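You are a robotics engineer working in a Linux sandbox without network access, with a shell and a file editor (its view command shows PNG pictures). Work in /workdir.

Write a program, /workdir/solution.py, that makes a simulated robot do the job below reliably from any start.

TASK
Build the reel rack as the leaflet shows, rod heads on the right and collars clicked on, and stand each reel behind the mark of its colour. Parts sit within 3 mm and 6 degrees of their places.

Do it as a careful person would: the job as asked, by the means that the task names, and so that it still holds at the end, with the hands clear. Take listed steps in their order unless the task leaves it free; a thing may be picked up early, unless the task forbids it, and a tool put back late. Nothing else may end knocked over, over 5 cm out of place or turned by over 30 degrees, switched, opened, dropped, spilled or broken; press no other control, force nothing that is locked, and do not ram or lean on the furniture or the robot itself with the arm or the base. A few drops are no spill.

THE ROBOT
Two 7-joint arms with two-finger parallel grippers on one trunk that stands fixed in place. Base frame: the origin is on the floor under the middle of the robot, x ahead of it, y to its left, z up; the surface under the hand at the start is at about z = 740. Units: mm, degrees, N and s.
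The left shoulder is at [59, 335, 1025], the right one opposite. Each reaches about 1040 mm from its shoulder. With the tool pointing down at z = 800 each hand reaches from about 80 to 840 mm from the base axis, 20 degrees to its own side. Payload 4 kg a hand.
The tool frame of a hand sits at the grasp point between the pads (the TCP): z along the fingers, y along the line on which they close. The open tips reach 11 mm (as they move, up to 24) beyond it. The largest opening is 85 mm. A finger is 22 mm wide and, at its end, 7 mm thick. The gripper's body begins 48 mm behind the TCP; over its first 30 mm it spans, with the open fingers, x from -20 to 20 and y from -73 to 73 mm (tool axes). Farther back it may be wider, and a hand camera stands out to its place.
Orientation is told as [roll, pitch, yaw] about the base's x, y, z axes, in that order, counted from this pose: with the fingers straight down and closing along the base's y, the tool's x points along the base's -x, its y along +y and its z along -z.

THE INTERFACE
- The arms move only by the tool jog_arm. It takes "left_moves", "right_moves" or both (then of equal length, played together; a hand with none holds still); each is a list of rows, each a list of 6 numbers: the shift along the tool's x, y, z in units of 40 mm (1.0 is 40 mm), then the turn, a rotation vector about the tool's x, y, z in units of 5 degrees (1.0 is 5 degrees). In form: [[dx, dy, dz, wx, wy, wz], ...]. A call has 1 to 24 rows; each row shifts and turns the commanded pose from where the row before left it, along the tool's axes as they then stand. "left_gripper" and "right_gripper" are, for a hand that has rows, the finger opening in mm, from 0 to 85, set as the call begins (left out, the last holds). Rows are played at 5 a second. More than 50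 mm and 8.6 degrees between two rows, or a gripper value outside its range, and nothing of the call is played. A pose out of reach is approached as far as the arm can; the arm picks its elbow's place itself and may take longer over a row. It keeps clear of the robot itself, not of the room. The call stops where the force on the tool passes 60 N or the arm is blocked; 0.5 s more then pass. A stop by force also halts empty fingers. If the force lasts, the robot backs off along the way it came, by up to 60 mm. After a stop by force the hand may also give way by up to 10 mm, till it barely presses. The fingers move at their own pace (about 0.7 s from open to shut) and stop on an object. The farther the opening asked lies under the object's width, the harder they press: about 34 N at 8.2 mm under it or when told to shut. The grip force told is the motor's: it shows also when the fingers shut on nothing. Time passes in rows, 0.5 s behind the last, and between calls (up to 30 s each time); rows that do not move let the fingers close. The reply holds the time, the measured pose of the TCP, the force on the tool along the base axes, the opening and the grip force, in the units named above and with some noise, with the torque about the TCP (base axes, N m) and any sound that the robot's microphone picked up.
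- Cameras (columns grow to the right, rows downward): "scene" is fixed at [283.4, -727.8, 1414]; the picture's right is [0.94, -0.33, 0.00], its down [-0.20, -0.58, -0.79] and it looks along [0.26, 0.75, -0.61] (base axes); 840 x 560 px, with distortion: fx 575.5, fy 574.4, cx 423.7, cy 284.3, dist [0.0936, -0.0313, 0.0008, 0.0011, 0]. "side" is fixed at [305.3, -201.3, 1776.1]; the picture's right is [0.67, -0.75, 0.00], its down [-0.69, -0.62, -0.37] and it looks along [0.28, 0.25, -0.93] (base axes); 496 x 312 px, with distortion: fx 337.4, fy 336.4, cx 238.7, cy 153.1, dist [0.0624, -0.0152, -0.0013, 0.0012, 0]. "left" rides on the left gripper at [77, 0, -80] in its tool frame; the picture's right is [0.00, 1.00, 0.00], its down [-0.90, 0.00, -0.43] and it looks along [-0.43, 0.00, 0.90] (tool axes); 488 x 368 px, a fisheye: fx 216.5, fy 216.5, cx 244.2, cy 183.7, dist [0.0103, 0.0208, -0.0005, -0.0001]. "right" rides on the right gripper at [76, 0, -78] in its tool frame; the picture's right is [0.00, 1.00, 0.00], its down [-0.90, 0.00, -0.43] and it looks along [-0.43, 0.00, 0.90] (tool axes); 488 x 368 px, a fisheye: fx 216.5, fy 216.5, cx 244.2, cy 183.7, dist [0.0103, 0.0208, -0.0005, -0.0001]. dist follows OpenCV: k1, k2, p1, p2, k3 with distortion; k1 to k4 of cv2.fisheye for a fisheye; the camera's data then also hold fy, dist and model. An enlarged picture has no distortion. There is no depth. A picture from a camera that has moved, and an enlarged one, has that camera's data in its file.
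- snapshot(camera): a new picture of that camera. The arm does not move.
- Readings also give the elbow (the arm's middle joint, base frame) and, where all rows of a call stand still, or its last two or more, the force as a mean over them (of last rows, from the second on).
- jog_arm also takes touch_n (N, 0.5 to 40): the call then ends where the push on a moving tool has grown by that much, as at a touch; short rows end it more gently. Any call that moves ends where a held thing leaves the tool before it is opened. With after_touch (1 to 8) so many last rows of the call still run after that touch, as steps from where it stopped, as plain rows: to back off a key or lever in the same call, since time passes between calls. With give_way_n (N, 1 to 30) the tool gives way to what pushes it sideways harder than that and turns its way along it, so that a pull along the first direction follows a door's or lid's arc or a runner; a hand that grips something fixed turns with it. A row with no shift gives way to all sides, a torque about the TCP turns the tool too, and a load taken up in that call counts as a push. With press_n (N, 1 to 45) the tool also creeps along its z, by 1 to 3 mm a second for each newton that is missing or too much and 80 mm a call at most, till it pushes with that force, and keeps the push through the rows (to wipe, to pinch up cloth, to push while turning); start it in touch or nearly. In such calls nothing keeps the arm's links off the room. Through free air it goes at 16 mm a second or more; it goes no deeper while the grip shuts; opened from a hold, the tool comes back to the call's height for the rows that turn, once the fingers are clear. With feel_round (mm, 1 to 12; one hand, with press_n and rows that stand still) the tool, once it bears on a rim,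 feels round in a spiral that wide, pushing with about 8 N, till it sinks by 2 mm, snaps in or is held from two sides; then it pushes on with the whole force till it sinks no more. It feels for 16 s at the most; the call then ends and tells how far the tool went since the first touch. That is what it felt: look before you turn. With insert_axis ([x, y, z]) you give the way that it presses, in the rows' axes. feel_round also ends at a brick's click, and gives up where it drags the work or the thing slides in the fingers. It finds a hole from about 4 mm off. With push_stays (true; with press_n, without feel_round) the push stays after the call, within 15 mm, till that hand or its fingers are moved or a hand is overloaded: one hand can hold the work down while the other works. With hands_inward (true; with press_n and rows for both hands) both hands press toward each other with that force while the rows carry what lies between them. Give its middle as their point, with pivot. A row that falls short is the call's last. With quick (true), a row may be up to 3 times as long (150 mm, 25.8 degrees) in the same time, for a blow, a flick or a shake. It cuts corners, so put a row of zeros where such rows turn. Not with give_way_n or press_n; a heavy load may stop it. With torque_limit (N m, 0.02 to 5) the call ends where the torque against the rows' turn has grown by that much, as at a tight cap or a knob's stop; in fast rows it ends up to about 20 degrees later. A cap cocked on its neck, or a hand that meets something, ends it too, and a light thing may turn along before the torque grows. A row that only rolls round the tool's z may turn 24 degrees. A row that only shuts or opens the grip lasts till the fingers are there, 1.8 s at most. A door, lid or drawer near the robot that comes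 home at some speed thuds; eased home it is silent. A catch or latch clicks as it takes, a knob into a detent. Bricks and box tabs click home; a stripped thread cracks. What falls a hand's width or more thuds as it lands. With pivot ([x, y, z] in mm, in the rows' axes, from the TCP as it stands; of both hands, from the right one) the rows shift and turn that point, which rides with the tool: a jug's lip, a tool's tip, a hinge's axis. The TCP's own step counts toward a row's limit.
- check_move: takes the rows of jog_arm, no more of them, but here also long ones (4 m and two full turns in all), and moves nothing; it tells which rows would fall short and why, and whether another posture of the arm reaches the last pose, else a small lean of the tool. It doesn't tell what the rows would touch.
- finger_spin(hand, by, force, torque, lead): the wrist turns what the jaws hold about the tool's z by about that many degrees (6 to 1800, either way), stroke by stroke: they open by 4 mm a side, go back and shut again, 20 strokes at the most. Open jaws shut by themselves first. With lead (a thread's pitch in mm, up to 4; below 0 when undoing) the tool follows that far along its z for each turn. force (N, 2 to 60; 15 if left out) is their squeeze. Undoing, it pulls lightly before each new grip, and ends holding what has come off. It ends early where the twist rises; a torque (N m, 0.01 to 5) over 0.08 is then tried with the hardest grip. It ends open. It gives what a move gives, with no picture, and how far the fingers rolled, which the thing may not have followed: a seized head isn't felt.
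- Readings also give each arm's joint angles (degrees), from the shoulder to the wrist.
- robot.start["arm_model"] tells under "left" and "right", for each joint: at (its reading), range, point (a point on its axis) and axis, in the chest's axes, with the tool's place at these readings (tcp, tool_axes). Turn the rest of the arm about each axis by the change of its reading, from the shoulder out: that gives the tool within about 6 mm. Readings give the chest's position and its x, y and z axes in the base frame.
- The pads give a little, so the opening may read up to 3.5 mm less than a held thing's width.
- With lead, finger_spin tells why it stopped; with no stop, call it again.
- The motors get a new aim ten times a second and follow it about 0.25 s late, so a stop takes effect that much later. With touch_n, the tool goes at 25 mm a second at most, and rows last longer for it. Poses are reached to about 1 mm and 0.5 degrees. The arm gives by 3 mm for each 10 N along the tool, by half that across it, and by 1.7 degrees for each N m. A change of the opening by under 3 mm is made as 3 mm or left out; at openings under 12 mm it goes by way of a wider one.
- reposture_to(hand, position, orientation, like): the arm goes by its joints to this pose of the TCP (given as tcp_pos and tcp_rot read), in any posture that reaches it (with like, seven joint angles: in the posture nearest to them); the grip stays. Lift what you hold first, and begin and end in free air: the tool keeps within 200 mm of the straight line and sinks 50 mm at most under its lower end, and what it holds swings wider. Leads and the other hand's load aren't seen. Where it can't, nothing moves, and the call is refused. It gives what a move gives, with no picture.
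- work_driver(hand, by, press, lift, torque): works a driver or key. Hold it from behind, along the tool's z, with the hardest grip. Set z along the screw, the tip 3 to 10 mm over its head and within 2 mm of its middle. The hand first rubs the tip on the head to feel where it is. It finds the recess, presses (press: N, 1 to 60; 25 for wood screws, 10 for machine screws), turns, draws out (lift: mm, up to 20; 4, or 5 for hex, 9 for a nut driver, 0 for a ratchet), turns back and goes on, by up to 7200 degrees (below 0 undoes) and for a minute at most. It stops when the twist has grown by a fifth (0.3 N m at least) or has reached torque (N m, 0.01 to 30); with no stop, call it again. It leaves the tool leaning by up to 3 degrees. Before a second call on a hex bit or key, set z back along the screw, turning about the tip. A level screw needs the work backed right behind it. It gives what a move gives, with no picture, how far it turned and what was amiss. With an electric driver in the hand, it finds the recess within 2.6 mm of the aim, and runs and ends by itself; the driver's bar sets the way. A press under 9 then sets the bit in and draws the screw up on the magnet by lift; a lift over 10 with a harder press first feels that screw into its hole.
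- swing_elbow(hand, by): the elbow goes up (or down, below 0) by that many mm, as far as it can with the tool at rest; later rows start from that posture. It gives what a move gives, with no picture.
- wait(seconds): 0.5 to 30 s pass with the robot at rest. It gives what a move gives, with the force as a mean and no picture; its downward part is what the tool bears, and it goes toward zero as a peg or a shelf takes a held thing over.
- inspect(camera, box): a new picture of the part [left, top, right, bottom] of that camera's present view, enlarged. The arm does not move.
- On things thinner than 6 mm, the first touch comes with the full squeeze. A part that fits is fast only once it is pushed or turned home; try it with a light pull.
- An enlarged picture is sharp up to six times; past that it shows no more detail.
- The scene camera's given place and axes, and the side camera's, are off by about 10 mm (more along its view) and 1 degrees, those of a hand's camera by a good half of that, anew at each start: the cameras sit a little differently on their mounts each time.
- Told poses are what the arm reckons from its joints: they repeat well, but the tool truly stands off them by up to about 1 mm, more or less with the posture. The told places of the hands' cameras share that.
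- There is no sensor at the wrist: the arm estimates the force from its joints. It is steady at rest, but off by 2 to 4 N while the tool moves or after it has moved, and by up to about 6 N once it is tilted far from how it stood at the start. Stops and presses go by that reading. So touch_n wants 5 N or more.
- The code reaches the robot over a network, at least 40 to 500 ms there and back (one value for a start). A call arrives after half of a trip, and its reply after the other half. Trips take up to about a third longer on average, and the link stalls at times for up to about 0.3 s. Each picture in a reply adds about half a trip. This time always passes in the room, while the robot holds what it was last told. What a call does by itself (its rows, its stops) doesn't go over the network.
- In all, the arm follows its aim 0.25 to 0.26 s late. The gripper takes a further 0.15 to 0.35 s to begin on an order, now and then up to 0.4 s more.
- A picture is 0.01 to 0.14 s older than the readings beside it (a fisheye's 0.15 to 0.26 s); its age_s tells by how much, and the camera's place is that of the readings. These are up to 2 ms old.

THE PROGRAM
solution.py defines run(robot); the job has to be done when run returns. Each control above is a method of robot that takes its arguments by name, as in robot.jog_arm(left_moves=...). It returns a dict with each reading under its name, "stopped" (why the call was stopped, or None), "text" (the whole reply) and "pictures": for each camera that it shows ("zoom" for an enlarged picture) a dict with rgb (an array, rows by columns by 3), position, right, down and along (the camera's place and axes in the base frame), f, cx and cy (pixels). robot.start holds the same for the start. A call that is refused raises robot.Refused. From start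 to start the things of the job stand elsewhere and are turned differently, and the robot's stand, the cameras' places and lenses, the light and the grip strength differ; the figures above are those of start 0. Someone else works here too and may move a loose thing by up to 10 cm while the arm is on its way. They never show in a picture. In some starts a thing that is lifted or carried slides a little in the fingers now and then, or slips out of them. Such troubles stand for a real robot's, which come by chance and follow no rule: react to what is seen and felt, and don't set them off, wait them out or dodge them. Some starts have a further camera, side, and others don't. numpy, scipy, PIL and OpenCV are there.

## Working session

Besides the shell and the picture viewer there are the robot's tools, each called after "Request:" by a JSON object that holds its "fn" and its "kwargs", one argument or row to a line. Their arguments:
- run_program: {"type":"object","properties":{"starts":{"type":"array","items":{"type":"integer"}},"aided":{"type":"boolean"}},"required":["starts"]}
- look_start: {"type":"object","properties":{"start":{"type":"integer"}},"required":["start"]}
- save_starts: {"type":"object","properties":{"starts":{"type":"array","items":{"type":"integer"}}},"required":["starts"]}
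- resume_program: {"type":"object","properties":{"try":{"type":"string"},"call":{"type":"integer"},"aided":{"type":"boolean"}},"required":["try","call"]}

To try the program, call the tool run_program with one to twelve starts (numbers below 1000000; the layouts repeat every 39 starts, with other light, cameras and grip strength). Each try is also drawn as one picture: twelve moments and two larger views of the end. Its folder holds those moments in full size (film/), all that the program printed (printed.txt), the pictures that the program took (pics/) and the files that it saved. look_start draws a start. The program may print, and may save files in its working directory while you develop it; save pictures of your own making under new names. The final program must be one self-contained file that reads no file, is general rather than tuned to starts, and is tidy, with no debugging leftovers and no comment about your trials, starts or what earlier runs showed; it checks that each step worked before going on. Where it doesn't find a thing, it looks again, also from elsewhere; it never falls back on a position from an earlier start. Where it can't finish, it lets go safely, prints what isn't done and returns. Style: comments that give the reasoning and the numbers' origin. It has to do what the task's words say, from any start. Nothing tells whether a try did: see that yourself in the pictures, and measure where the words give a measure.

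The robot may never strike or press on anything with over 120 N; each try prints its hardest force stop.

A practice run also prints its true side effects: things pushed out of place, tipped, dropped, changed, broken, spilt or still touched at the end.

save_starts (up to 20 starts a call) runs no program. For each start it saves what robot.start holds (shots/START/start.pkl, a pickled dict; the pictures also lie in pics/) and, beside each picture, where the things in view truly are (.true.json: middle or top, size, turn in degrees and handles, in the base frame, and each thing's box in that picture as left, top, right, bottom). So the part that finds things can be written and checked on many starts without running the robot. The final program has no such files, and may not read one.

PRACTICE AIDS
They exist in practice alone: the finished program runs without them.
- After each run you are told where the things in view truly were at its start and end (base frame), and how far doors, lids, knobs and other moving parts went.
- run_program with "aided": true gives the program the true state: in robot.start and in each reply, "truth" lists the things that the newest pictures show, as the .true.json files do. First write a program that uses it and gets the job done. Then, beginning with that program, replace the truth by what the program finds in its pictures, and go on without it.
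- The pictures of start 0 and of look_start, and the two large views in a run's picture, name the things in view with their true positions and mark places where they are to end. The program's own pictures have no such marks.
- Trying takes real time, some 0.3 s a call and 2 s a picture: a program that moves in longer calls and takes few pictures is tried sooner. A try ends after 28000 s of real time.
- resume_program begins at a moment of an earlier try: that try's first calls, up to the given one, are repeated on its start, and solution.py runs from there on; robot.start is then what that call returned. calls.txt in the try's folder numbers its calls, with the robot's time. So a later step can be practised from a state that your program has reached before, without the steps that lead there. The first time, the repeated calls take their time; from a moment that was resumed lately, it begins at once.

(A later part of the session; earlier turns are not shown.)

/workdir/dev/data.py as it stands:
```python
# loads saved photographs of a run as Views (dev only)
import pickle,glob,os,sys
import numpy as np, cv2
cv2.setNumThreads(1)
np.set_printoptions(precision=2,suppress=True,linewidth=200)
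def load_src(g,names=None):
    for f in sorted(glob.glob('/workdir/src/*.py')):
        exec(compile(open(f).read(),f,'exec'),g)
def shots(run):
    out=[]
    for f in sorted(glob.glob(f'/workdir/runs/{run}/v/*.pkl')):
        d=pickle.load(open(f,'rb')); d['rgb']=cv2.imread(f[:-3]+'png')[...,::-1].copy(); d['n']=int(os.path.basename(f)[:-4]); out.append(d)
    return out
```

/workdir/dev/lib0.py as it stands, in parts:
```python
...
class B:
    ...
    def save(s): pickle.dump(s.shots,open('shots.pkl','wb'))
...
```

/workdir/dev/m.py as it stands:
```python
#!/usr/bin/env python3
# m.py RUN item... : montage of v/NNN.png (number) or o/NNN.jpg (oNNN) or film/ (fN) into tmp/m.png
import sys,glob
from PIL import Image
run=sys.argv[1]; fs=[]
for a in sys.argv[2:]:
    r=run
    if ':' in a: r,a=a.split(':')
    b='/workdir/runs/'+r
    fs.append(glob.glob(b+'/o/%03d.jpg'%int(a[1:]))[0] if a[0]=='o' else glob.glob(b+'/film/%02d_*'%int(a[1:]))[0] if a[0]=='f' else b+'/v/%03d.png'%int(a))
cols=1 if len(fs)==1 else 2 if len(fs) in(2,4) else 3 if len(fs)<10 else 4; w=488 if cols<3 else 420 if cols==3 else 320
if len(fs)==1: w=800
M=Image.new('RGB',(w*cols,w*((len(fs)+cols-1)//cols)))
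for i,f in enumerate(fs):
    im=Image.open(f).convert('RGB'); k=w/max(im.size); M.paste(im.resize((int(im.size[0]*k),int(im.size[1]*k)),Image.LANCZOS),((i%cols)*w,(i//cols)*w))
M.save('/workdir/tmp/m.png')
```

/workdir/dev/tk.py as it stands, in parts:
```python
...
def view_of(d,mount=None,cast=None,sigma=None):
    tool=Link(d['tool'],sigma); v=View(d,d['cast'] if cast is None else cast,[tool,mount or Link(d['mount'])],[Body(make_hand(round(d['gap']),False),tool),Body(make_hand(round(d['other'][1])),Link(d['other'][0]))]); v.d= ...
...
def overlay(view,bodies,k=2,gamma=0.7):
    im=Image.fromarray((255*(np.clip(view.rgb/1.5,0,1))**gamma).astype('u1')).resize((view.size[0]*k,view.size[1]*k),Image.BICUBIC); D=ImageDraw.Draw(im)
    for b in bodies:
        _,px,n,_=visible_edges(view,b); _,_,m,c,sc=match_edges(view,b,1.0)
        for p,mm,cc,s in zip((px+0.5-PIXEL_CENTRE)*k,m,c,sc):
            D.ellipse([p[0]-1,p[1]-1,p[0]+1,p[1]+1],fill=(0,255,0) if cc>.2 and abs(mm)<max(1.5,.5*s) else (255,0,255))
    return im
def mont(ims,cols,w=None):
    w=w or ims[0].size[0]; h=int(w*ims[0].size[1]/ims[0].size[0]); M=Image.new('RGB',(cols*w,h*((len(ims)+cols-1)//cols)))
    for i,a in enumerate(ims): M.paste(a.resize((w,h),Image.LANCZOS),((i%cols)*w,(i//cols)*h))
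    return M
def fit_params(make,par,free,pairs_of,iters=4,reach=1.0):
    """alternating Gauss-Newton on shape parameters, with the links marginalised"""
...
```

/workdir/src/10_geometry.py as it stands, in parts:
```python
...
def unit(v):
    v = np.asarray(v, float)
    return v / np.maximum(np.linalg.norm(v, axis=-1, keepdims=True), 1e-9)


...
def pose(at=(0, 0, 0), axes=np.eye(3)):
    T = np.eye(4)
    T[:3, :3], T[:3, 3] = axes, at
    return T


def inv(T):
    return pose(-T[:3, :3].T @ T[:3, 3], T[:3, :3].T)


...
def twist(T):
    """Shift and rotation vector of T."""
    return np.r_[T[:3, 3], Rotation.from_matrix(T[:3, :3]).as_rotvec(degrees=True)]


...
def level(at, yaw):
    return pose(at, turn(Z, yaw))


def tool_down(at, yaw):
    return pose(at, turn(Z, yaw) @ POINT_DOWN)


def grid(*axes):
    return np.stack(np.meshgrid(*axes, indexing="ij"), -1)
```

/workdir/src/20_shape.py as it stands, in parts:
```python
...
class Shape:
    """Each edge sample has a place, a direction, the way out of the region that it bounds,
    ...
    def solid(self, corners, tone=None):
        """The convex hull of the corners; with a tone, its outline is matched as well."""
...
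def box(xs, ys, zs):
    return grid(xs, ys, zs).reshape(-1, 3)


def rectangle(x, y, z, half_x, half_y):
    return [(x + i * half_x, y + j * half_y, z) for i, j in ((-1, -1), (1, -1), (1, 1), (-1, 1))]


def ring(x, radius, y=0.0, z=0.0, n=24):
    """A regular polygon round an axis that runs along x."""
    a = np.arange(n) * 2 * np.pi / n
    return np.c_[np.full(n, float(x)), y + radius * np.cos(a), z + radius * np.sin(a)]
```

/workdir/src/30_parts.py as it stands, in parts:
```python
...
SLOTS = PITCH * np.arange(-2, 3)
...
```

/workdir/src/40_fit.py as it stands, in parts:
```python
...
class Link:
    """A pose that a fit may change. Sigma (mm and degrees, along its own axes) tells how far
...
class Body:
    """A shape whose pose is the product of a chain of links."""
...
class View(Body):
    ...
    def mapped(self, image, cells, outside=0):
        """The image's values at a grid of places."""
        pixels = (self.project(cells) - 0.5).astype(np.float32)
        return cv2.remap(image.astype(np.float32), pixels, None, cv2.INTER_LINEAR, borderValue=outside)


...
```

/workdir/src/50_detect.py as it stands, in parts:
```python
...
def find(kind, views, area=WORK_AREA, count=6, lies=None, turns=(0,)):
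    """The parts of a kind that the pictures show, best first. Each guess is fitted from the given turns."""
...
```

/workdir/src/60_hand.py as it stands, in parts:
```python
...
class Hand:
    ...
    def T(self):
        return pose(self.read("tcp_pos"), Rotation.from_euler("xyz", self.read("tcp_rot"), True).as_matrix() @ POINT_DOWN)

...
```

View /workdir/runs/011_start5/film.png

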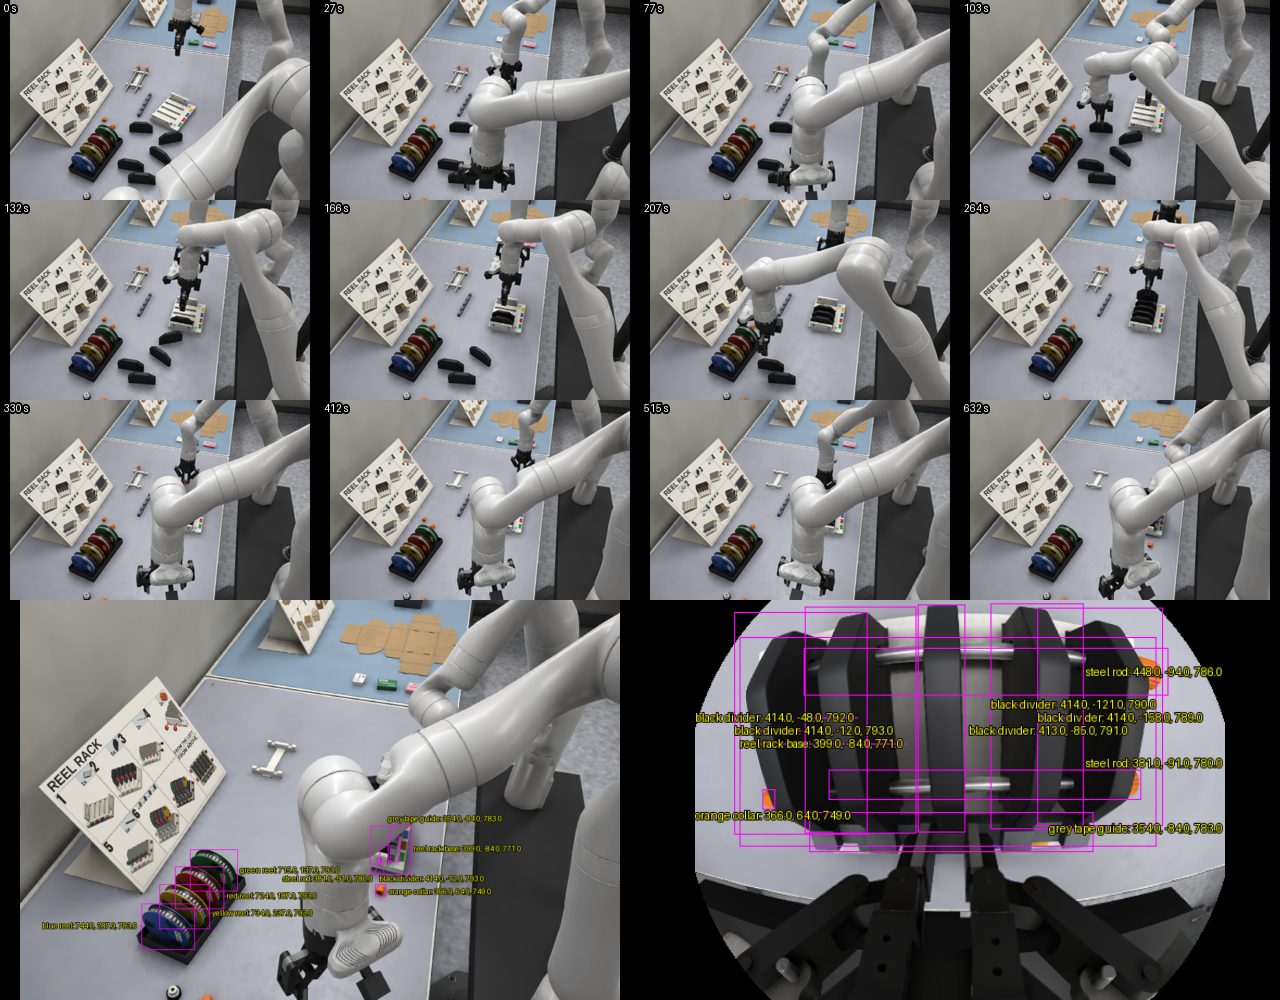

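```bash
cd /workdir && cat runs/011_start5/log.txt | grep -av "^  \|SAVED\|photo" | sed -E 's/ q\[[^]]*\]//g; s/([0-9]\.[0-9]{2})[0-9]+/\1/g; s/  +/ /g; s/MOVE //' | sed -n '/^\[279 /,$p' | grep -v "settle\|survey" | cut -c1-220 | head -70; dev/m.py 011_start5 o241 o242 o257 o281 o280 299
```

```text
[279 553s] line_up/travel moves=9 l [376.7, 33.9, 792.3] [-0.2, -0.1, -87.0] F[0.2, 0.6, -0.4] g19.6/29 
[281 553s] line_up front collar [0.31 0. 0.6 0.74] slide [-0.14 -0.64 -1.33 -0.83 1.15 0.4 ] rack [-7.57 12.9 0. -0. 0. 11.11]
[281 553s] SETBACK the rack is not where it was
[282 556s] line_up/travel moves=3 l [365.2, 33.3, 790.5] [0.3, -1.4, -75.6] F[0.4, -0.5, -1.3] g19.6/30 
[284 556s] line_up front collar [0.56 0. 0.65 0.76] slide [ 0.1 -0.89 -0.96 -0.85 1.29 0.25] rack [ 4.38 -12.8 -0.01 0.01 -0. -7.7 ]
[290 562s] line_up front collar [0.75 0. 0.67 0.74] slide [-0.04 -0.72 -1.29 -0.83 1.27 0.34] rack [ 0.77 -8.32 0.03 0. -0. -2.93]
[292 568s] back_rod/travel moves=17 gripper=0.0 r [385.3, -242.3, 791.4] [0.1, 0.1, 93.2] F[0.0, -0.3, 0.1] g0.0/24 
[293 571s] push_home/back_rod touch_n=9.0 moves=9 r [384.2, -219.3, 791.6] [0.1, 0.1, 93.2] F[0.0, -0.9, -0.3] g0.0/24 
[294 573s] fill/push_home touch_n=12.0 moves=8 l [370.3, 14.8, 789.9] [-0.3, -0.7, -86.0] F[-0.9, 10.3, 0.0] g19.6/30 
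[294 573s] short 5.18 side [ 5.2 0.2 0.54 0.29 0.59 -0.27]
[295 576s] fill/push_home touch_n=36 moves=13 moves=13 l [370.3, 12.8, 790.2] [-0.5, 0.4, -85.4] F[-3.1, 27.0, 6.2] g20.0/30 r [384.1, -224.5, 791.6] [-0.2, 1.0, 92.7] F[1.0, -24.0, 1.7] g0.0/20 
[295 576s] pushed 3.18
[296 578s] fill/push_home moves=2 l [370.4, 12.7, 790.2] [-0.5, 0.4, -85.4] F[-2.9, 26.7, 5.9] g20.0/30 
[297 579s] release/set_grip moves=1 gripper=28.0 l [369.8, 6.0, 789.1] [-0.5, 0.1, -85.8] F[-2.6, 15.1, 1.0] g27.6/0 
[298 580s] fill/release moves=3 l [372.4, 5.5, 811.9] [-0.4, 0.1, -85.8] F[0.8, 9.9, -4.9] g28.0/1 
[299 582s] fill/release moves=3 l [372.2, -1.1, 895.5] [-0.2, -1.1, -86.4] F[0.2, -0.1, -0.9] g27.6/0 
[300 583s] fill moves=3 r [384.6, -226.7, 791.6] [-0.2, -0.2, 93.5] F[0.2, 0.2, -0.7] g0.0/24 
[301 585s] confirm/set_grip moves=1 gripper=85.0 l [372.1, -1.0, 895.5] [-0.2, -1.1, -86.4] F[0.3, 0.0, -1.0] g85.2/0 
[302 585s] confirm front collar [0.52 0.24] [ 4.46 -1.1 1.27 0.03 -0.43 -0.43] rack [ 1.14 5.77 -0.03 0. -0.01 -1.64]
[302 585s] ===== tape guide
[303 590s] pick/travel moves=15 gripper=85.0 r [625.6, -124.9, 881.5] [0.0, 0.1, 174.7] F[0.3, -0.6, 0.5] g84.8/0 
[304 590s] find_again guide merit 0.74 [ 625.06 -125.49 749.98] yaw 84.57 true ([626.0, -127.0, 750.0], 85.0, 0)
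[305 592s] fetch/pick moves=6 gripper=23.0 r [624.7, -125.3, 798.7] [0.1, -0.1, 174.7] F[-0.7, -0.4, 1.7] g23.6/0 
[306 592s] second look guide 0.81
[307 594s] fetch/pick touch_n=9.0 moves=6 r [625.2, -125.2, 776.1] [0.1, -0.1, 174.7] F[-0.7, -0.6, 0.9] g23.6/0 
[308 596s] pick/set_grip moves=1 gripper=0.0 r [625.1, -124.7, 776.5] [0.1, 0.2, 174.6] F[-0.7, -0.9, 1.6] g17.2/30 
[309 599s] travel/park moves=11 l [398.1, 430.6, 1018.8] [-0.2, -0.6, -44.4] F[0.2, 0.0, -1.1] g85.2/0 
[310 604s] line_up/travel moves=20 r [349.8, -97.3, 819.7] [-0.2, 0.1, -178.3] F[-0.2, -0.4, 0.2] g17.2/30 
[311 604s] line_up tape guide [0.24 0.78] slide [ 1.08 -0.56 0.01 -0.01 -5.13 0.24] rack [ 0.49 3.44 0. 0. 0. -2.89]
[311 604s] SETBACK the rack is not where it was
[312 607s] line_up/travel moves=10 r [350.4, -95.3, 821.1] [0.3, 5.1, 179.3] F[0.1, -0.4, 0.3] g17.2/31 
[313 607s] line_up tape guide [0.68 0.67] slide [ 0.83 -0.44 0.08 0.02 -4.76 0.26] rack [-8.43 -0.09 -0.01 0. -0. -0.13]
[318 612s] line_up tape guide [0.83 0.64] slide [ 1.33 -0.46 -0.09 0.11 -4.77 0.22] rack [-1.48 0.18 -0. 0. 0. 0.01]
[323 620s] fill/push_home touch_n=12.0 moves=8 r [350.4, -84.9, 809.2] [-0.6, 4.7, 179.4] F[0.0, 0.4, 3.6] g17.2/29 stopped in row 6 (right hand): the force on the tool changed by as much as was asked; the commanded pose
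[323 620s] short 14.92 side [ 0.76 0.12 -14.91 0.75 -0.09 -0.42]
[323 620s] SETBACK the tape guide did not go in
[324 621s] recover moves=4 r [350.8, -84.9, 818.5] [1.0, 4.7, 178.7] F[0.2, -0.5, 1.4] g17.2/30 
[325 624s] line_up/travel moves=10 r [351.0, -85.1, 818.9] [1.0, 4.7, 178.6] F[0.0, 0.2, 0.6] g17.2/30 
[326 624s] line_up tape guide [0.81 0.63] slide [ 1.4 -0.42 -0.23 0.45 -4.66 0.14] rack [ 0.16 0.31 0. -0. 0. -0.21]
[331 632s] fill/push_home touch_n=12.0 moves=8 r [350.3, -83.8, 808.9] [-0.4, 4.7, 178.9] F[-0.4, -0.7, 3.0] g17.2/29 stopped in row 6 (right hand): the force on the tool changed by as much as was asked; the commanded po
[331 632s] short 14.75 side [ 0.31 -0.66 -14.79 0.88 0.02 -0.19]
[331 632s] SETBACK the tape guide did not go in
[331 632s] Traceback (most recent call last):
<run_path>.Setback: too many setbacks
Traceback (most recent call last):
  File "/workdir/dev/m.py", line 15, in <module>
    im=Image.open(f).convert('RGB'); k=w/max(im.size); M.paste(im.resize((int(im.size[0]*k),int(im.size[1]*k)),Image.LANCZOS),((i%cols)*w,(i//cols)*w))
       ~~~~~~~~~~^^^
FileNotFoundError: [Errno 2] No such file or directory: '/workdir/runs/011_start5/v/299.png'
```

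```bash
cd /workdir && ls runs/011_start5/o | tr '\n' ' '; python3 - <<'E'
import pickle,glob
for f in sorted(glob.glob('/workdir/runs/011_start5/v/*.pkl')):
    d=pickle.load(open(f,'rb')); print(f[-7:-4],d['tag'][:22],[(t['name'].split()[-1],*map(int,t['centre']),int(t['yaw']),t['tilt']) for t in d['truth'] if ('rod' in t['name'] or 'collar' in t['name'] or 'base' in t['name']) and t['centre'][0]<500])
E
```

```text
182.jpg 187.jpg 190.jpg 193.jpg 198.jpg 201.jpg 204.jpg 218.jpg 220.jpg 223.jpg 235.jpg 241.jpg 242.jpg 257.jpg 259.jpg 262.jpg 274.jpg 280.jpg 281.jpg 283.jpg 284.jpg 289.jpg 290.jpg 302.jpg 304.jpg 311.jpg 313.jpg 318.jpg 326.jpg 182 pick/look/_photo2 [('base', 405, -100, 763, -90, 0), ('rod', 456, -104, 773, -180, 90)]
187 line_up/look/_photo2 [('base', 405, -100, 763, -90, 0), ('rod', 456, -104, 773, -180, 90), ('rod', 387, -315, 774, -11, 90)]
190 watch/look/_photo2 [('base', 405, -100, 763, -90, 0), ('rod', 456, -104, 773, -180, 90), ('rod', 387, -315, 774, 0, 90)]
193 watch/look/_photo2 [('base', 405, -100, 763, -90, 0), ('rod', 456, -104, 773, -180, 90), ('rod', 387, -315, 774, 10, 90)]
198 line_up/look/_photo2 [('base', 405, -100, 763, -90, 0), ('rod', 456, -104, 773, -180, 90), ('rod', 386, -321, 778, 84, 91)]
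201 watch/look/_photo2 [('base', 405, -100, 763, -90, 0), ('rod', 456, -104, 773, -180, 90), ('rod', 386, -321, 778, 84, 91)]
204 watch/look/_photo2 [('base', 405, -100, 763, -90, 0), ('rod', 456, -104, 773, -180, 90), ('rod', 386, -321, 778, 84, 91)]
218 confirm/look/_photo2 [('base', 405, -98, 763, -90, 0), ('rod', 456, -102, 773, -180, 90), ('rod', 388, -112, 773, 0, 90)]
220 watch/look/_photo2 [('base', 405, -98, 763, -90, 0), ('rod', 456, -102, 773, -180, 90), ('rod', 388, -112, 773, 0, 90)]
223 pick/look/_photo2 [('base', 405, -98, 763, -90, 0), ('rod', 456, -102, 773, -180, 90), ('rod', 388, -112, 773, 0, 90)]
225 pick/look/_photo2 [('base', 405, -98, 763, -90, 0), ('rod', 456, -102, 773, -180, 90), ('rod', 388, -112, 773, 0, 90)]
235 pick/look/_photo2 [('base', 405, -98, 763, -90, 0), ('rod', 456, -102, 773, -180, 90), ('rod', 388, -112, 773, 0, 90), ('collar', 491, 100, 749, 73, 90)]
237 pick/look/_photo2 [('base', 405, -98, 763, -90, 0), ('rod', 456, -102, 773, -180, 90), ('rod', 388, -112, 773, 0, 90), ('collar', 491, 100, 749, 73, 90)]
241 line_up/look/_photo2 [('base', 405, -98, 763, -90, 0), ('rod', 456, -102, 773, -180, 90), ('rod', 388, -112, 773, 0, 90), ('collar', 456, 29, 776, 16, 91)]
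242 line_up/look/_photo2 [('base', 405, -98, 763, -90, 0), ('rod', 456, -102, 773, -180, 90), ('rod', 388, -112, 773, 0, 90), ('collar', 456, 29, 776, 16, 91)]
257 confirm/look/_photo2 [('base', 401, -93, 763, -87, 0), ('rod', 452, -94, 773, -177, 90), ('rod', 385, -108, 773, 3, 90), ('collar', 448, 14, 748, -4, 180)]
259 watch/look/_photo2 [('base', 401, -93, 763, -87, 0), ('rod', 452, -94, 773, -177, 90), ('rod', 385, -108, 773, 3, 90), ('collar', 448, 14, 748, -4, 180)]
262 pick/look/_photo2 [('base', 401, -93, 763, -87, 0), ('rod', 452, -94, 773, -177, 90), ('rod', 385, -108, 773, 3, 90), ('collar', 448, 14, 748, -4, 180)]
264 pick/look/_photo2 [('base', 401, -93, 763, -87, 0), ('rod', 452, -94, 773, -177, 90), ('rod', 385, -108, 773, 3, 90), ('collar', 448, 14, 748, -4, 180)]
274 pick/look/_photo2 [('base', 401, -93, 763, -87, 0), ('rod', 452, -94, 773, -177, 90), ('rod', 385, -108, 773, 3, 90), ('collar', 448, 14, 748, -4, 180), ('collar', 491, 98, 749, 77, 90)]
276 pick/look/_photo2 [('base', 401, -93, 763, -87, 0), ('rod', 452, -94, 773, -177, 90), ('rod', 385, -108, 773, 3, 90), ('collar', 448, 14, 748, -4, 180), ('collar', 491, 98, 749, 77, 90)]
280 line_up/look/_photo2 [('base', 401, -93, 763, -87, 0), ('rod', 452, -94, 773, -177, 90), ('rod', 385, -108, 773, 3, 90), ('collar', 448, 14, 748, -4, 180), ('collar', 377, 31, 777, 164, 90)]
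281 line_up/look/_photo2 [('base', 401, -93, 763, -87, 0), ('rod', 452, -94, 773, -177, 90), ('rod', 385, -108, 773, 3, 90), ('collar', 448, 14, 748, -4, 180), ('collar', 377, 31, 777, 164, 90)]
283 line_up/look/_photo2 [('base', 401, -93, 763, -87, 0), ('rod', 452, -94, 773, -177, 90), ('rod', 385, -108, 773, 3, 90), ('collar', 448, 14, 748, -4, 180), ('collar', 366, 31, 775, 145, 92)]
284 line_up/look/_photo2 [('base', 401, -93, 763, -87, 0), ('rod', 452, -94, 773, -177, 90), ('rod', 385, -108, 773, 3, 90), ('collar', 448, 14, 748, -4, 180), ('collar', 366, 31, 775, 146, 92)]
289 line_up/look/_photo2 [('base', 401, -93, 763, -87, 0), ('rod', 452, -94, 773, -177, 90), ('rod', 385, -108, 773, 3, 90), ('collar', 448, 14, 748, -4, 180), ('collar', 371, 30, 775, 138, 92)]
290 line_up/look/_photo2 [('base', 401, -93, 763, -87, 0), ('rod', 452, -94, 773, -177, 90), ('rod', 385, -108, 773, 3, 90), ('collar', 448, 14, 748, -4, 180), ('collar', 371, 30, 775, 138, 92)]
302 confirm/look/_photo2 [('base', 401, -85, 770, -89, 5), ('rod', 452, -95, 780, -147, 85), ('rod', 384, -93, 780, -24, 85), ('collar', 448, 13, 749, -4, 178), ('collar', 366, 64, 749, 58, 90)]
304 pick/look/_photo2 [('base', 401, -85, 770, -89, 5), ('rod', 452, -95, 780, -147, 85), ('rod', 384, -93, 780, -24, 85), ('collar', 448, 13, 749, -4, 178), ('collar', 366, 64, 749, 58, 90)]
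306 pick/look/_photo2 [('base', 401, -85, 770, -89, 5), ('rod', 452, -95, 780, -147, 85), ('rod', 384, -93, 780, -24, 85), ('collar', 448, 13, 749, -4, 178), ('collar', 366, 64, 749, 58, 90)]
311 line_up/look/_photo2 [('base', 401, -85, 770, -89, 5), ('rod', 452, -95, 780, -147, 85), ('rod', 384, -93, 780, -24, 85), ('collar', 448, 13, 749, -4, 178), ('collar', 366, 64, 749, 58, 90)]
313 line_up/look/_photo2 [('base', 401, -85, 770, -89, 5), ('rod', 452, -95, 780, -147, 85), ('rod', 384, -93, 780, -24, 85), ('collar', 448, 13, 749, -4, 178), ('collar', 366, 64, 749, 58, 90)]
318 line_up/look/_photo2 [('base', 401, -85, 770, -89, 5), ('rod', 452, -95, 780, -147, 85), ('rod', 384, -93, 780, -24, 85), ('collar', 448, 13, 749, -4, 178), ('collar', 366, 64, 749, 58, 90)]
326 line_up/look/_photo2 [('base', 401, -85, 770, -89, 5), ('rod', 452, -96, 780, -147, 85), ('rod', 384, -93, 780, -25, 85), ('collar', 448, 13, 749, -4, 178), ('collar', 366, 64, 749, 58, 90)]
```

```bash
cd /workdir && dev/m.py 011_start5 o241 o242 o257 o187 o198 o218 o201 o204 o311; grep -a "line_up front rod\|short\|confirm front rod" runs/011_start5/log.txt | head -4 | cut -c1-200
```

```text
[193 380s] line_up front rod [0.   0.92 1.   1.   0.54 0.41] slide [-3.74  0.55  5.53 -0.02 -1.51  0.52] rack [ 2.92 -0.91  0.05 -0.01  0.01 -0.01]
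[204 402s] line_up front rod [0.   0.97 1.   1.   0.29 0.71] slide [-4.29  0.38  5.61  0.01 -2.87  0.02] rack [ 0.27  1.81  0.02  0.    0.01 -0.02]
[212 426s] short 0.5629071911369294 side [ 0.51  1.02  1.02 -0.1   0.05  0.06]
[218 433s] confirm front rod [0.93 0.3 ] [-2.23 -0.02 -0.95  0.01 -0.24 -0.27] rack [-4.19 -0.73  0.22 -0.04  0.03 -0.1 ]
```

View /workdir/tmp/m.png

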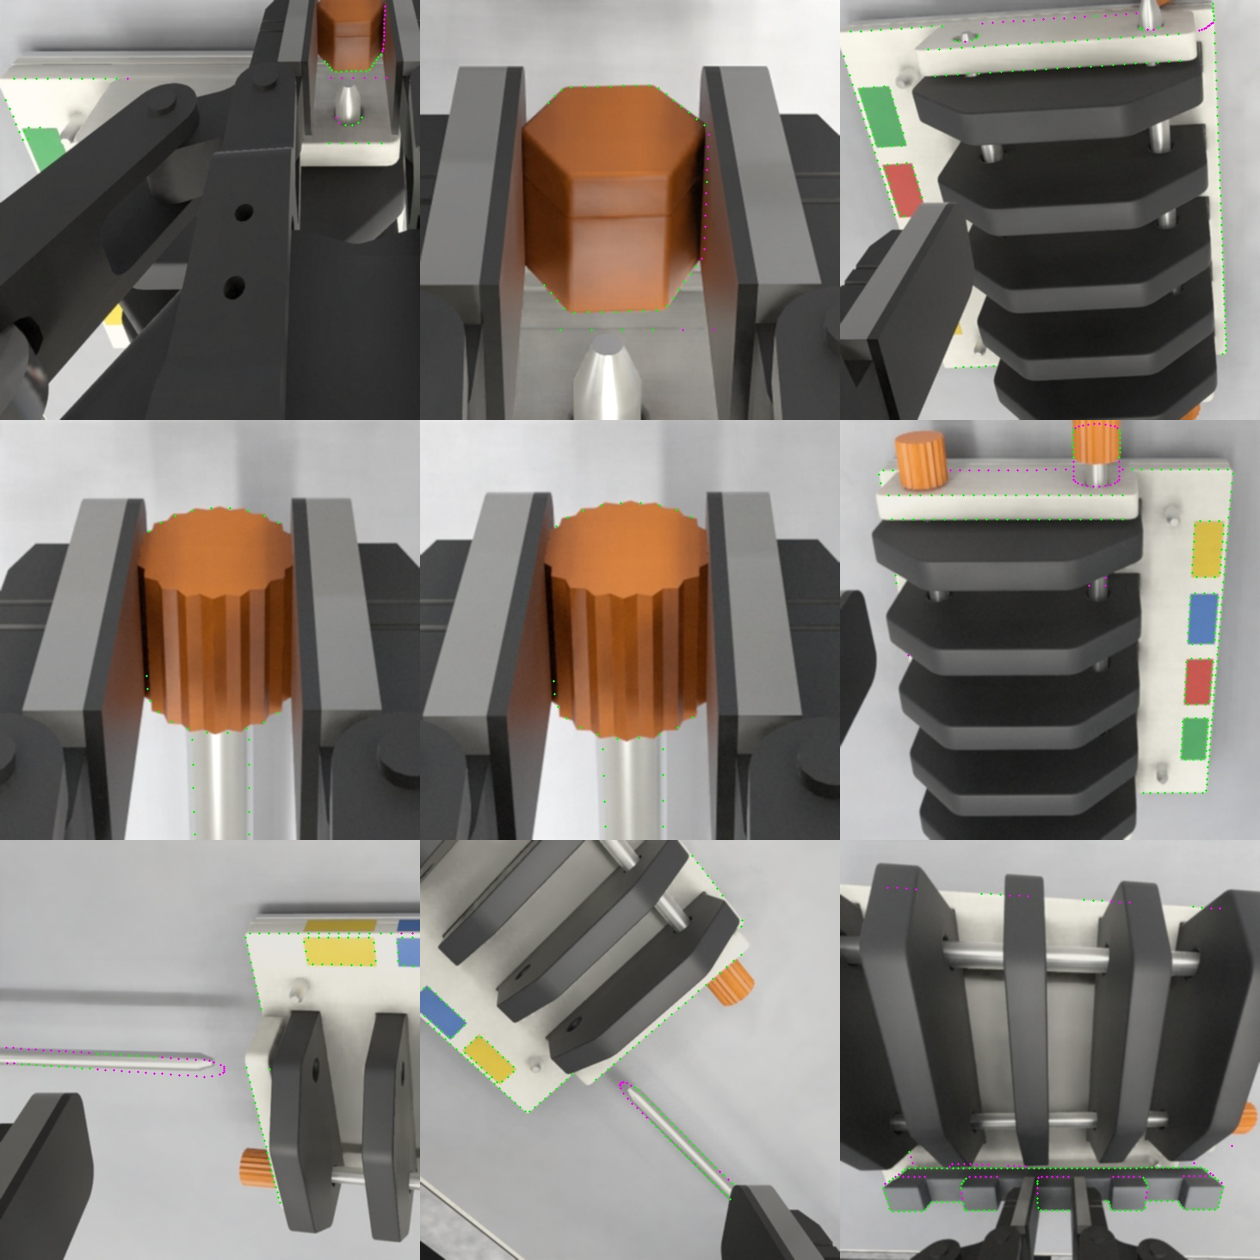

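```bash
cd /workdir && cat > dev/dbg3.py <<'E'
from tk import *
ims=[]
for run in ['008_start1','009_start4','010_start0','010_start5','011_start5']:
    for d in shots(run):
        if 'watch' in d['tag'] and d['hand']=='left':
            rods=[t for t in d['truth'] if 'rod' in t['name'] and 'steel' in t['name'] and t['centre'][2]>770 and t['centre'][1]<-250]
            if not rods: continue
            c=np.array(rods[0]['centre']); v=view_of(d)
            # map at the rod's height
            cells=grid(c[0]+np.arange(-16,16,.25),c[1]+np.arange(20,120,.25),[c[2]])[:,:,0]
            im=np.dstack([v.mapped(v.rgb[...,k],cells) for k in range(3)])
            ims.append(Image.fromarray((np.clip((im-0.4)/1.1,0,1)*255).astype('u1'))); print(run,d['n'],c,round(d['f']/np.linalg.norm(v.T[:3,3]-c),2),unit(v.T[:3,3]-c-[0,90,0]))
mont(ims,3).save('/workdir/tmp/m.png')
E
cd dev; python3 dbg3.py
```

```text
008_start1 161 [ 455. -318.  775.] 1.91 [-0.63  0.41  0.66]
008_start1 164 [ 455. -318.  775.] 1.84 [0.13 0.45 0.88]
009_start4 166 [ 452. -317.  774.] 1.9 [-0.62  0.42  0.66]
009_start4 169 [ 453. -317.  774.] 1.84 [0.13 0.45 0.88]
009_start4 190 [ 391. -318.  774.] 2.01 [-0.63  0.41  0.66]
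009_start4 193 [ 391. -318.  774.] 1.93 [0.12 0.46 0.88]
009_start4 200 [ 391. -308.  775.] 2.01 [-0.63  0.4   0.66]
009_start4 203 [ 391. -308.  775.] 1.93 [0.12 0.45 0.88]
010_start0 163 [ 452. -316.  774.] 1.91 [-0.62  0.42  0.66]
010_start0 166 [ 452. -316.  774.] 1.93 [0.13 0.45 0.88]
010_start5 163 [ 455. -317.  774.] 1.89 [-0.62  0.41  0.67]
010_start5 166 [ 455. -317.  774.] 1.85 [0.13 0.45 0.88]
011_start5 190 [ 387. -315.  774.] 2.01 [-0.62  0.42  0.66]
011_start5 193 [ 387. -315.  774.] 1.85 [0.13 0.45 0.88]
011_start5 201 [ 386. -321.  778.] 2.25 [-0.62  0.42  0.66]
011_start5 204 [ 386. -321.  778.] 1.85 [0.14 0.46 0.87]
```

View /workdir/tmp/m.png

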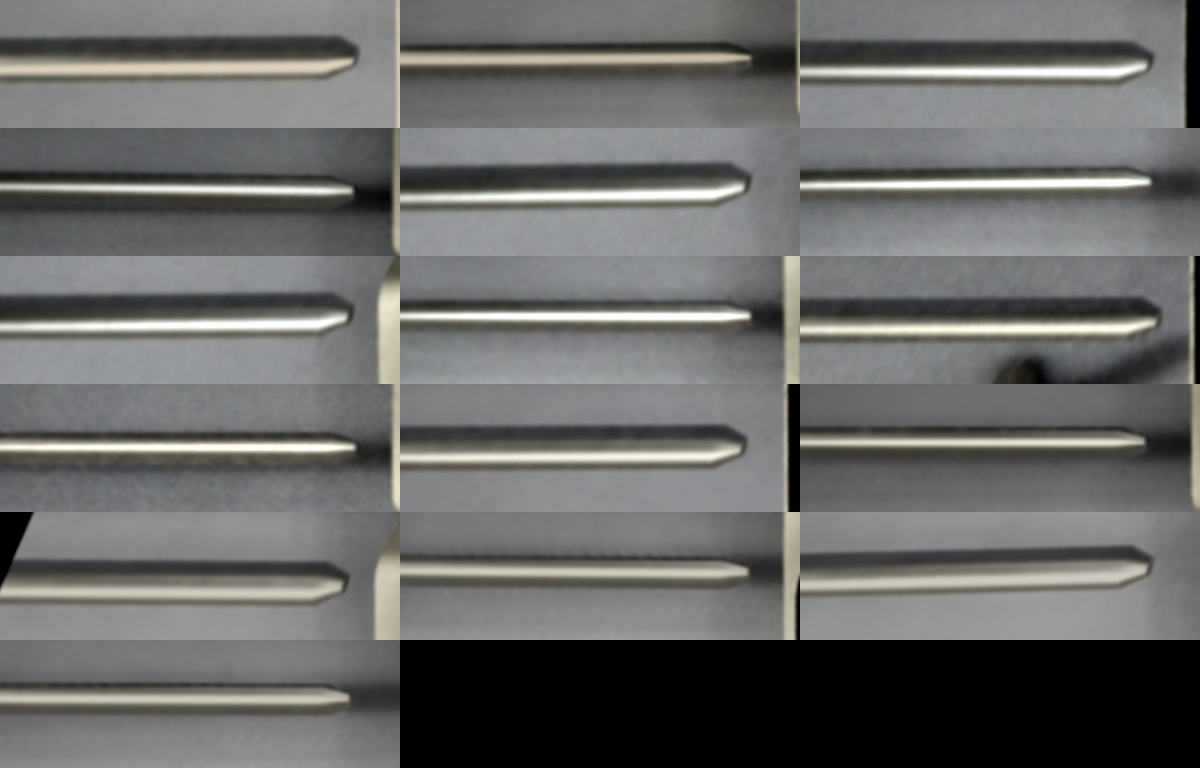

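```bash
cd /workdir && dev/m.py 011_start5 o304 305 306 o182 313 o326 2>/dev/null || dev/m.py 011_start5 o304 306 o182 313; python3 - <<'E'
import pickle
for n in (304,311,313,326):
    d=pickle.load(open(f'/workdir/runs/011_start5/v/{n:03d}.pkl','rb')); print(n,[t for t in d['truth'] if 'guide' in t['name'] or 'rod' in t['name'] and n==304])
E
```

```text
304 [{'name': 'steel rod', 'centre': [452.0, -95.0, 780.0], 'size': [18.0, 18.0, 217.0], 'yaw': -147.0, 'tilt': 85, 'foot_top_z': [760.0, 799.0]}, {'name': 'steel rod', 'centre': [384.0, -93.0, 780.0], 'size': [18.0, 18.0, 217.0], 'yaw': -24.0, 'tilt': 85, 'foot_top_z': [761.0, 800.0]}, {'name': 'grey tape guide', 'centre': [626.0, -127.0, 750.0], 'size': [164.0, 14.0, 20.0], 'yaw': 85.0, 'tilt': 0, 'foot_top_z': [740.0, 760.0]}, {'name': 'rod rest', 'centre': [721.0, -307.0, 750.0], 'size': [140.0, 84.0, 20.0], 'yaw': -92.0, 'tilt': 0, 'foot_top_z': [740.0, 760.0]}]
311 [{'name': 'grey tape guide', 'centre': [351.0, -97.0, 793.0], 'size': [164.0, 14.0, 20.0], 'yaw': 92.0, 'tilt': 0, 'foot_top_z': [783.0, 804.0]}]
313 [{'name': 'grey tape guide', 'centre': [354.0, -96.0, 795.0], 'size': [164.0, 14.0, 20.0], 'yaw': 89.0, 'tilt': 5, 'foot_top_z': [784.0, 806.0]}]
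326 [{'name': 'grey tape guide', 'centre': [355.0, -86.0, 793.0], 'size': [164.0, 14.0, 20.0], 'yaw': 89.0, 'tilt': 5, 'foot_top_z': [782.0, 804.0]}]
```

View /workdir/tmp/m.png

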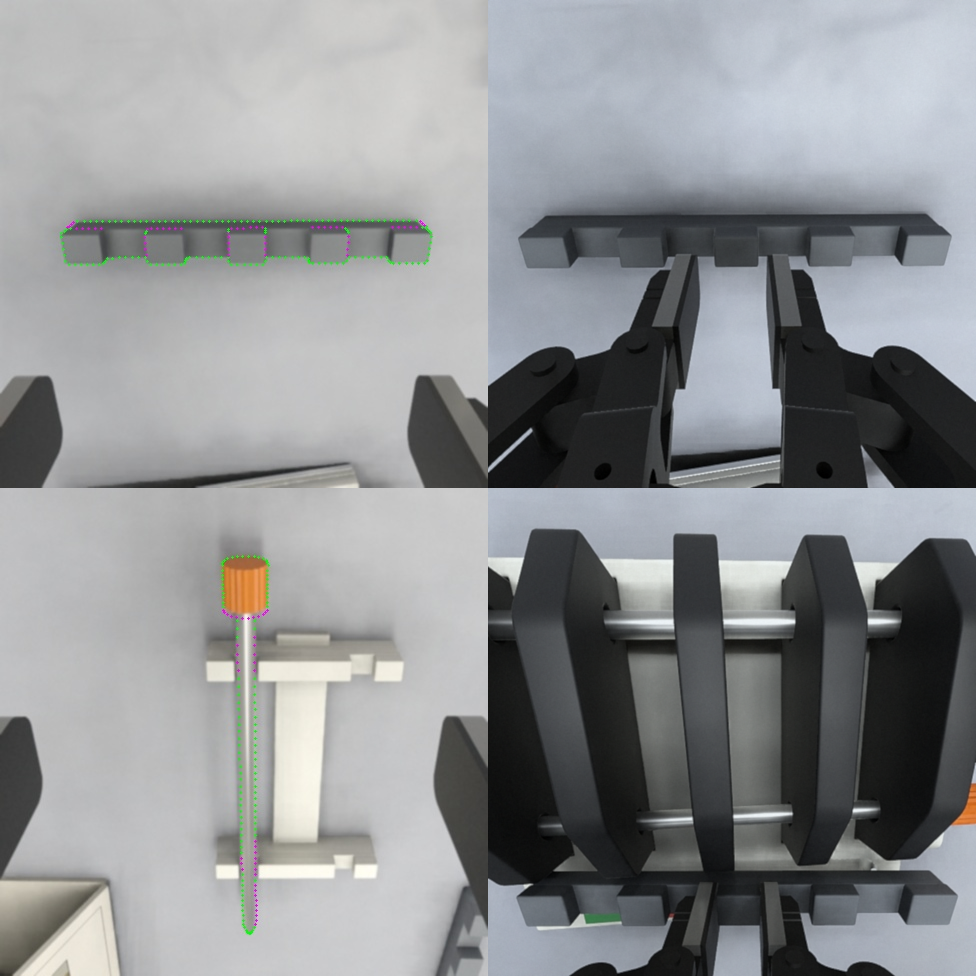

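```bash
cd /workdir && cat > dev/fit5.py <<'E'
from tk import *
def mk_guide(p):
    shape=Shape(2.0); b=p['b']
    shape.solid(box([-p['L'],p['L']],[-p['w'],p['w']],[p['z0'],p['h']]),'grey')
    for x in SLOTS:
        shape.solid(np.r_[rectangle(x,0,p['H'],p['t'],p['w']),rectangle(x,0,p['h']-3,p['t']-.3,p['w']-.3)],'grey')
    return shape
S={d['n']:d for d in shots('011_start5')}
vs=[view_of(S[n],sigma=[.3,.3,.3,.05,.05,.05]) for n in (304,306)]
L=Link(level((625.06,-125.5,740),84.57),[3,3,.5,.1,.1,2])
vh=view_of(S[311]); H=Link(S[311]['tool']@inv(tool_down((625.1,-124.7,776.5),174.6))@L.T,[.5,.5,.5,.3,.3,.3])
par=dict(L=82.2,w=7.1,z0=0.,h=11.5,H=20.,t=8.25,b=0)
pairs=fit_params(mk_guide,par,['L','w','h','H','t'],lambda sh:[(v,Body(sh,L)) for v in vs]+[(vh,Body(sh,H))],iters=6,reach=1.2)
print(L.T[:3,3],twist(inv(H.first)@H.T))
ims=[overlay(v,[b]) for v,b in pairs]
def mk_rod(p):
    shape=Shape(1.5)
    shape.solid([ring(-p['l'],p['r']),ring(0,p['r'])],'orange'); shape.spacing=4
    shape.solid([ring(x,r,n=12) for x,r in((-1,3.6),(p['L']-6.4,3.6),(p['L'],1.5))],'steel'); return shape
P=[]
for run in ['009_start4','010_start0','010_start5','011_start5']:
    for d in shots(run):
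        if d['hand']=='right' and ('pick' in d['tag'] or 'find_again' in d['tag']):
            v=view_of(d); c=d['tool'][:3,3]+d['tool'][:3,2]*121
            if c[2]<765 and c[1]<-100 and d['gap']>80:
                f=find('rod',[v],c[:2]+[[-24],[24]],2)
                if f and f[0].merit>.4: P.append((v,f[0])); print(run,d['n'],f[0].merit,f[0].middle)
par=dict(l=18.,r=9.,L=199.)
links=[Link(p.T@pose((-1.6,0,0)),[3,3,.3,.1,.1,2]) for v,p in P]
pairs=fit_params(mk_rod,par,['l','r','L'],lambda sh:[(v,Body(sh,l)) for (v,p),l in zip(P,links)],iters=6,reach=1.5)
ims+=[overlay(v,[b]) for v,b in pairs[:1]]
v=view_of(S[187]); l=Link(S[187]['load'][2]@pose((-1.6,0,0)),[1,.5,.3,.1,.3,.3]); par2=dict(par)
pairs=fit_params(mk_rod,par2,['l','r'],lambda sh:[(v,Body(sh,l))],iters=6,reach=1.5); print(twist(inv(l.first)@l.T))
ims+=[overlay(v,[b]) for v,b in pairs[:1]]
mont(ims,3,440).save('/workdir/tmp/m.png')
E
cd dev; python3 fit5.py
```

```text
rms px 0.20 agree [0.91 0.92 0.97]
L=80.89(0.15) w=6.80(0.05) h=11.76(0.22) H=19.55(0.18) t=8.48(0.05)
[ 625.2  -125.62  740.49] [ 0.21 -0.86  0.31  0.35 -0.03 -0.14]
009_start4 159 0.6283783783783784 [ 646.15 -106.67  757.96]
009_start4 183 0.6148648648648649 [ 605.62 -134.66  757.96]
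010_start0 156 0.6756756756756757 [ 582.93 -290.67  758.  ]
010_start0 182 0.6013513513513513 [ 538.77 -312.37  757.98]
010_start5 156 0.7027027027027027 [ 697.15 -304.33  758.01]
010_start5 182 0.6891891891891891 [ 746.13 -305.57  758.05]
011_start5 182 0.7297297297297297 [ 746.11 -305.64  757.92]
rms px 0.38 agree [0.76 0.74 0.8  0.76 0.82 0.78 0.85]
l=17.71(0.07) r=8.91(0.03) L=198.84(0.34)
rms px 1.32 agree [0.88]
l=19.35(0.13) r=8.18(0.05)
[ 1.5   0.45 -0.05  0.01 -0.13 -0.12]
```

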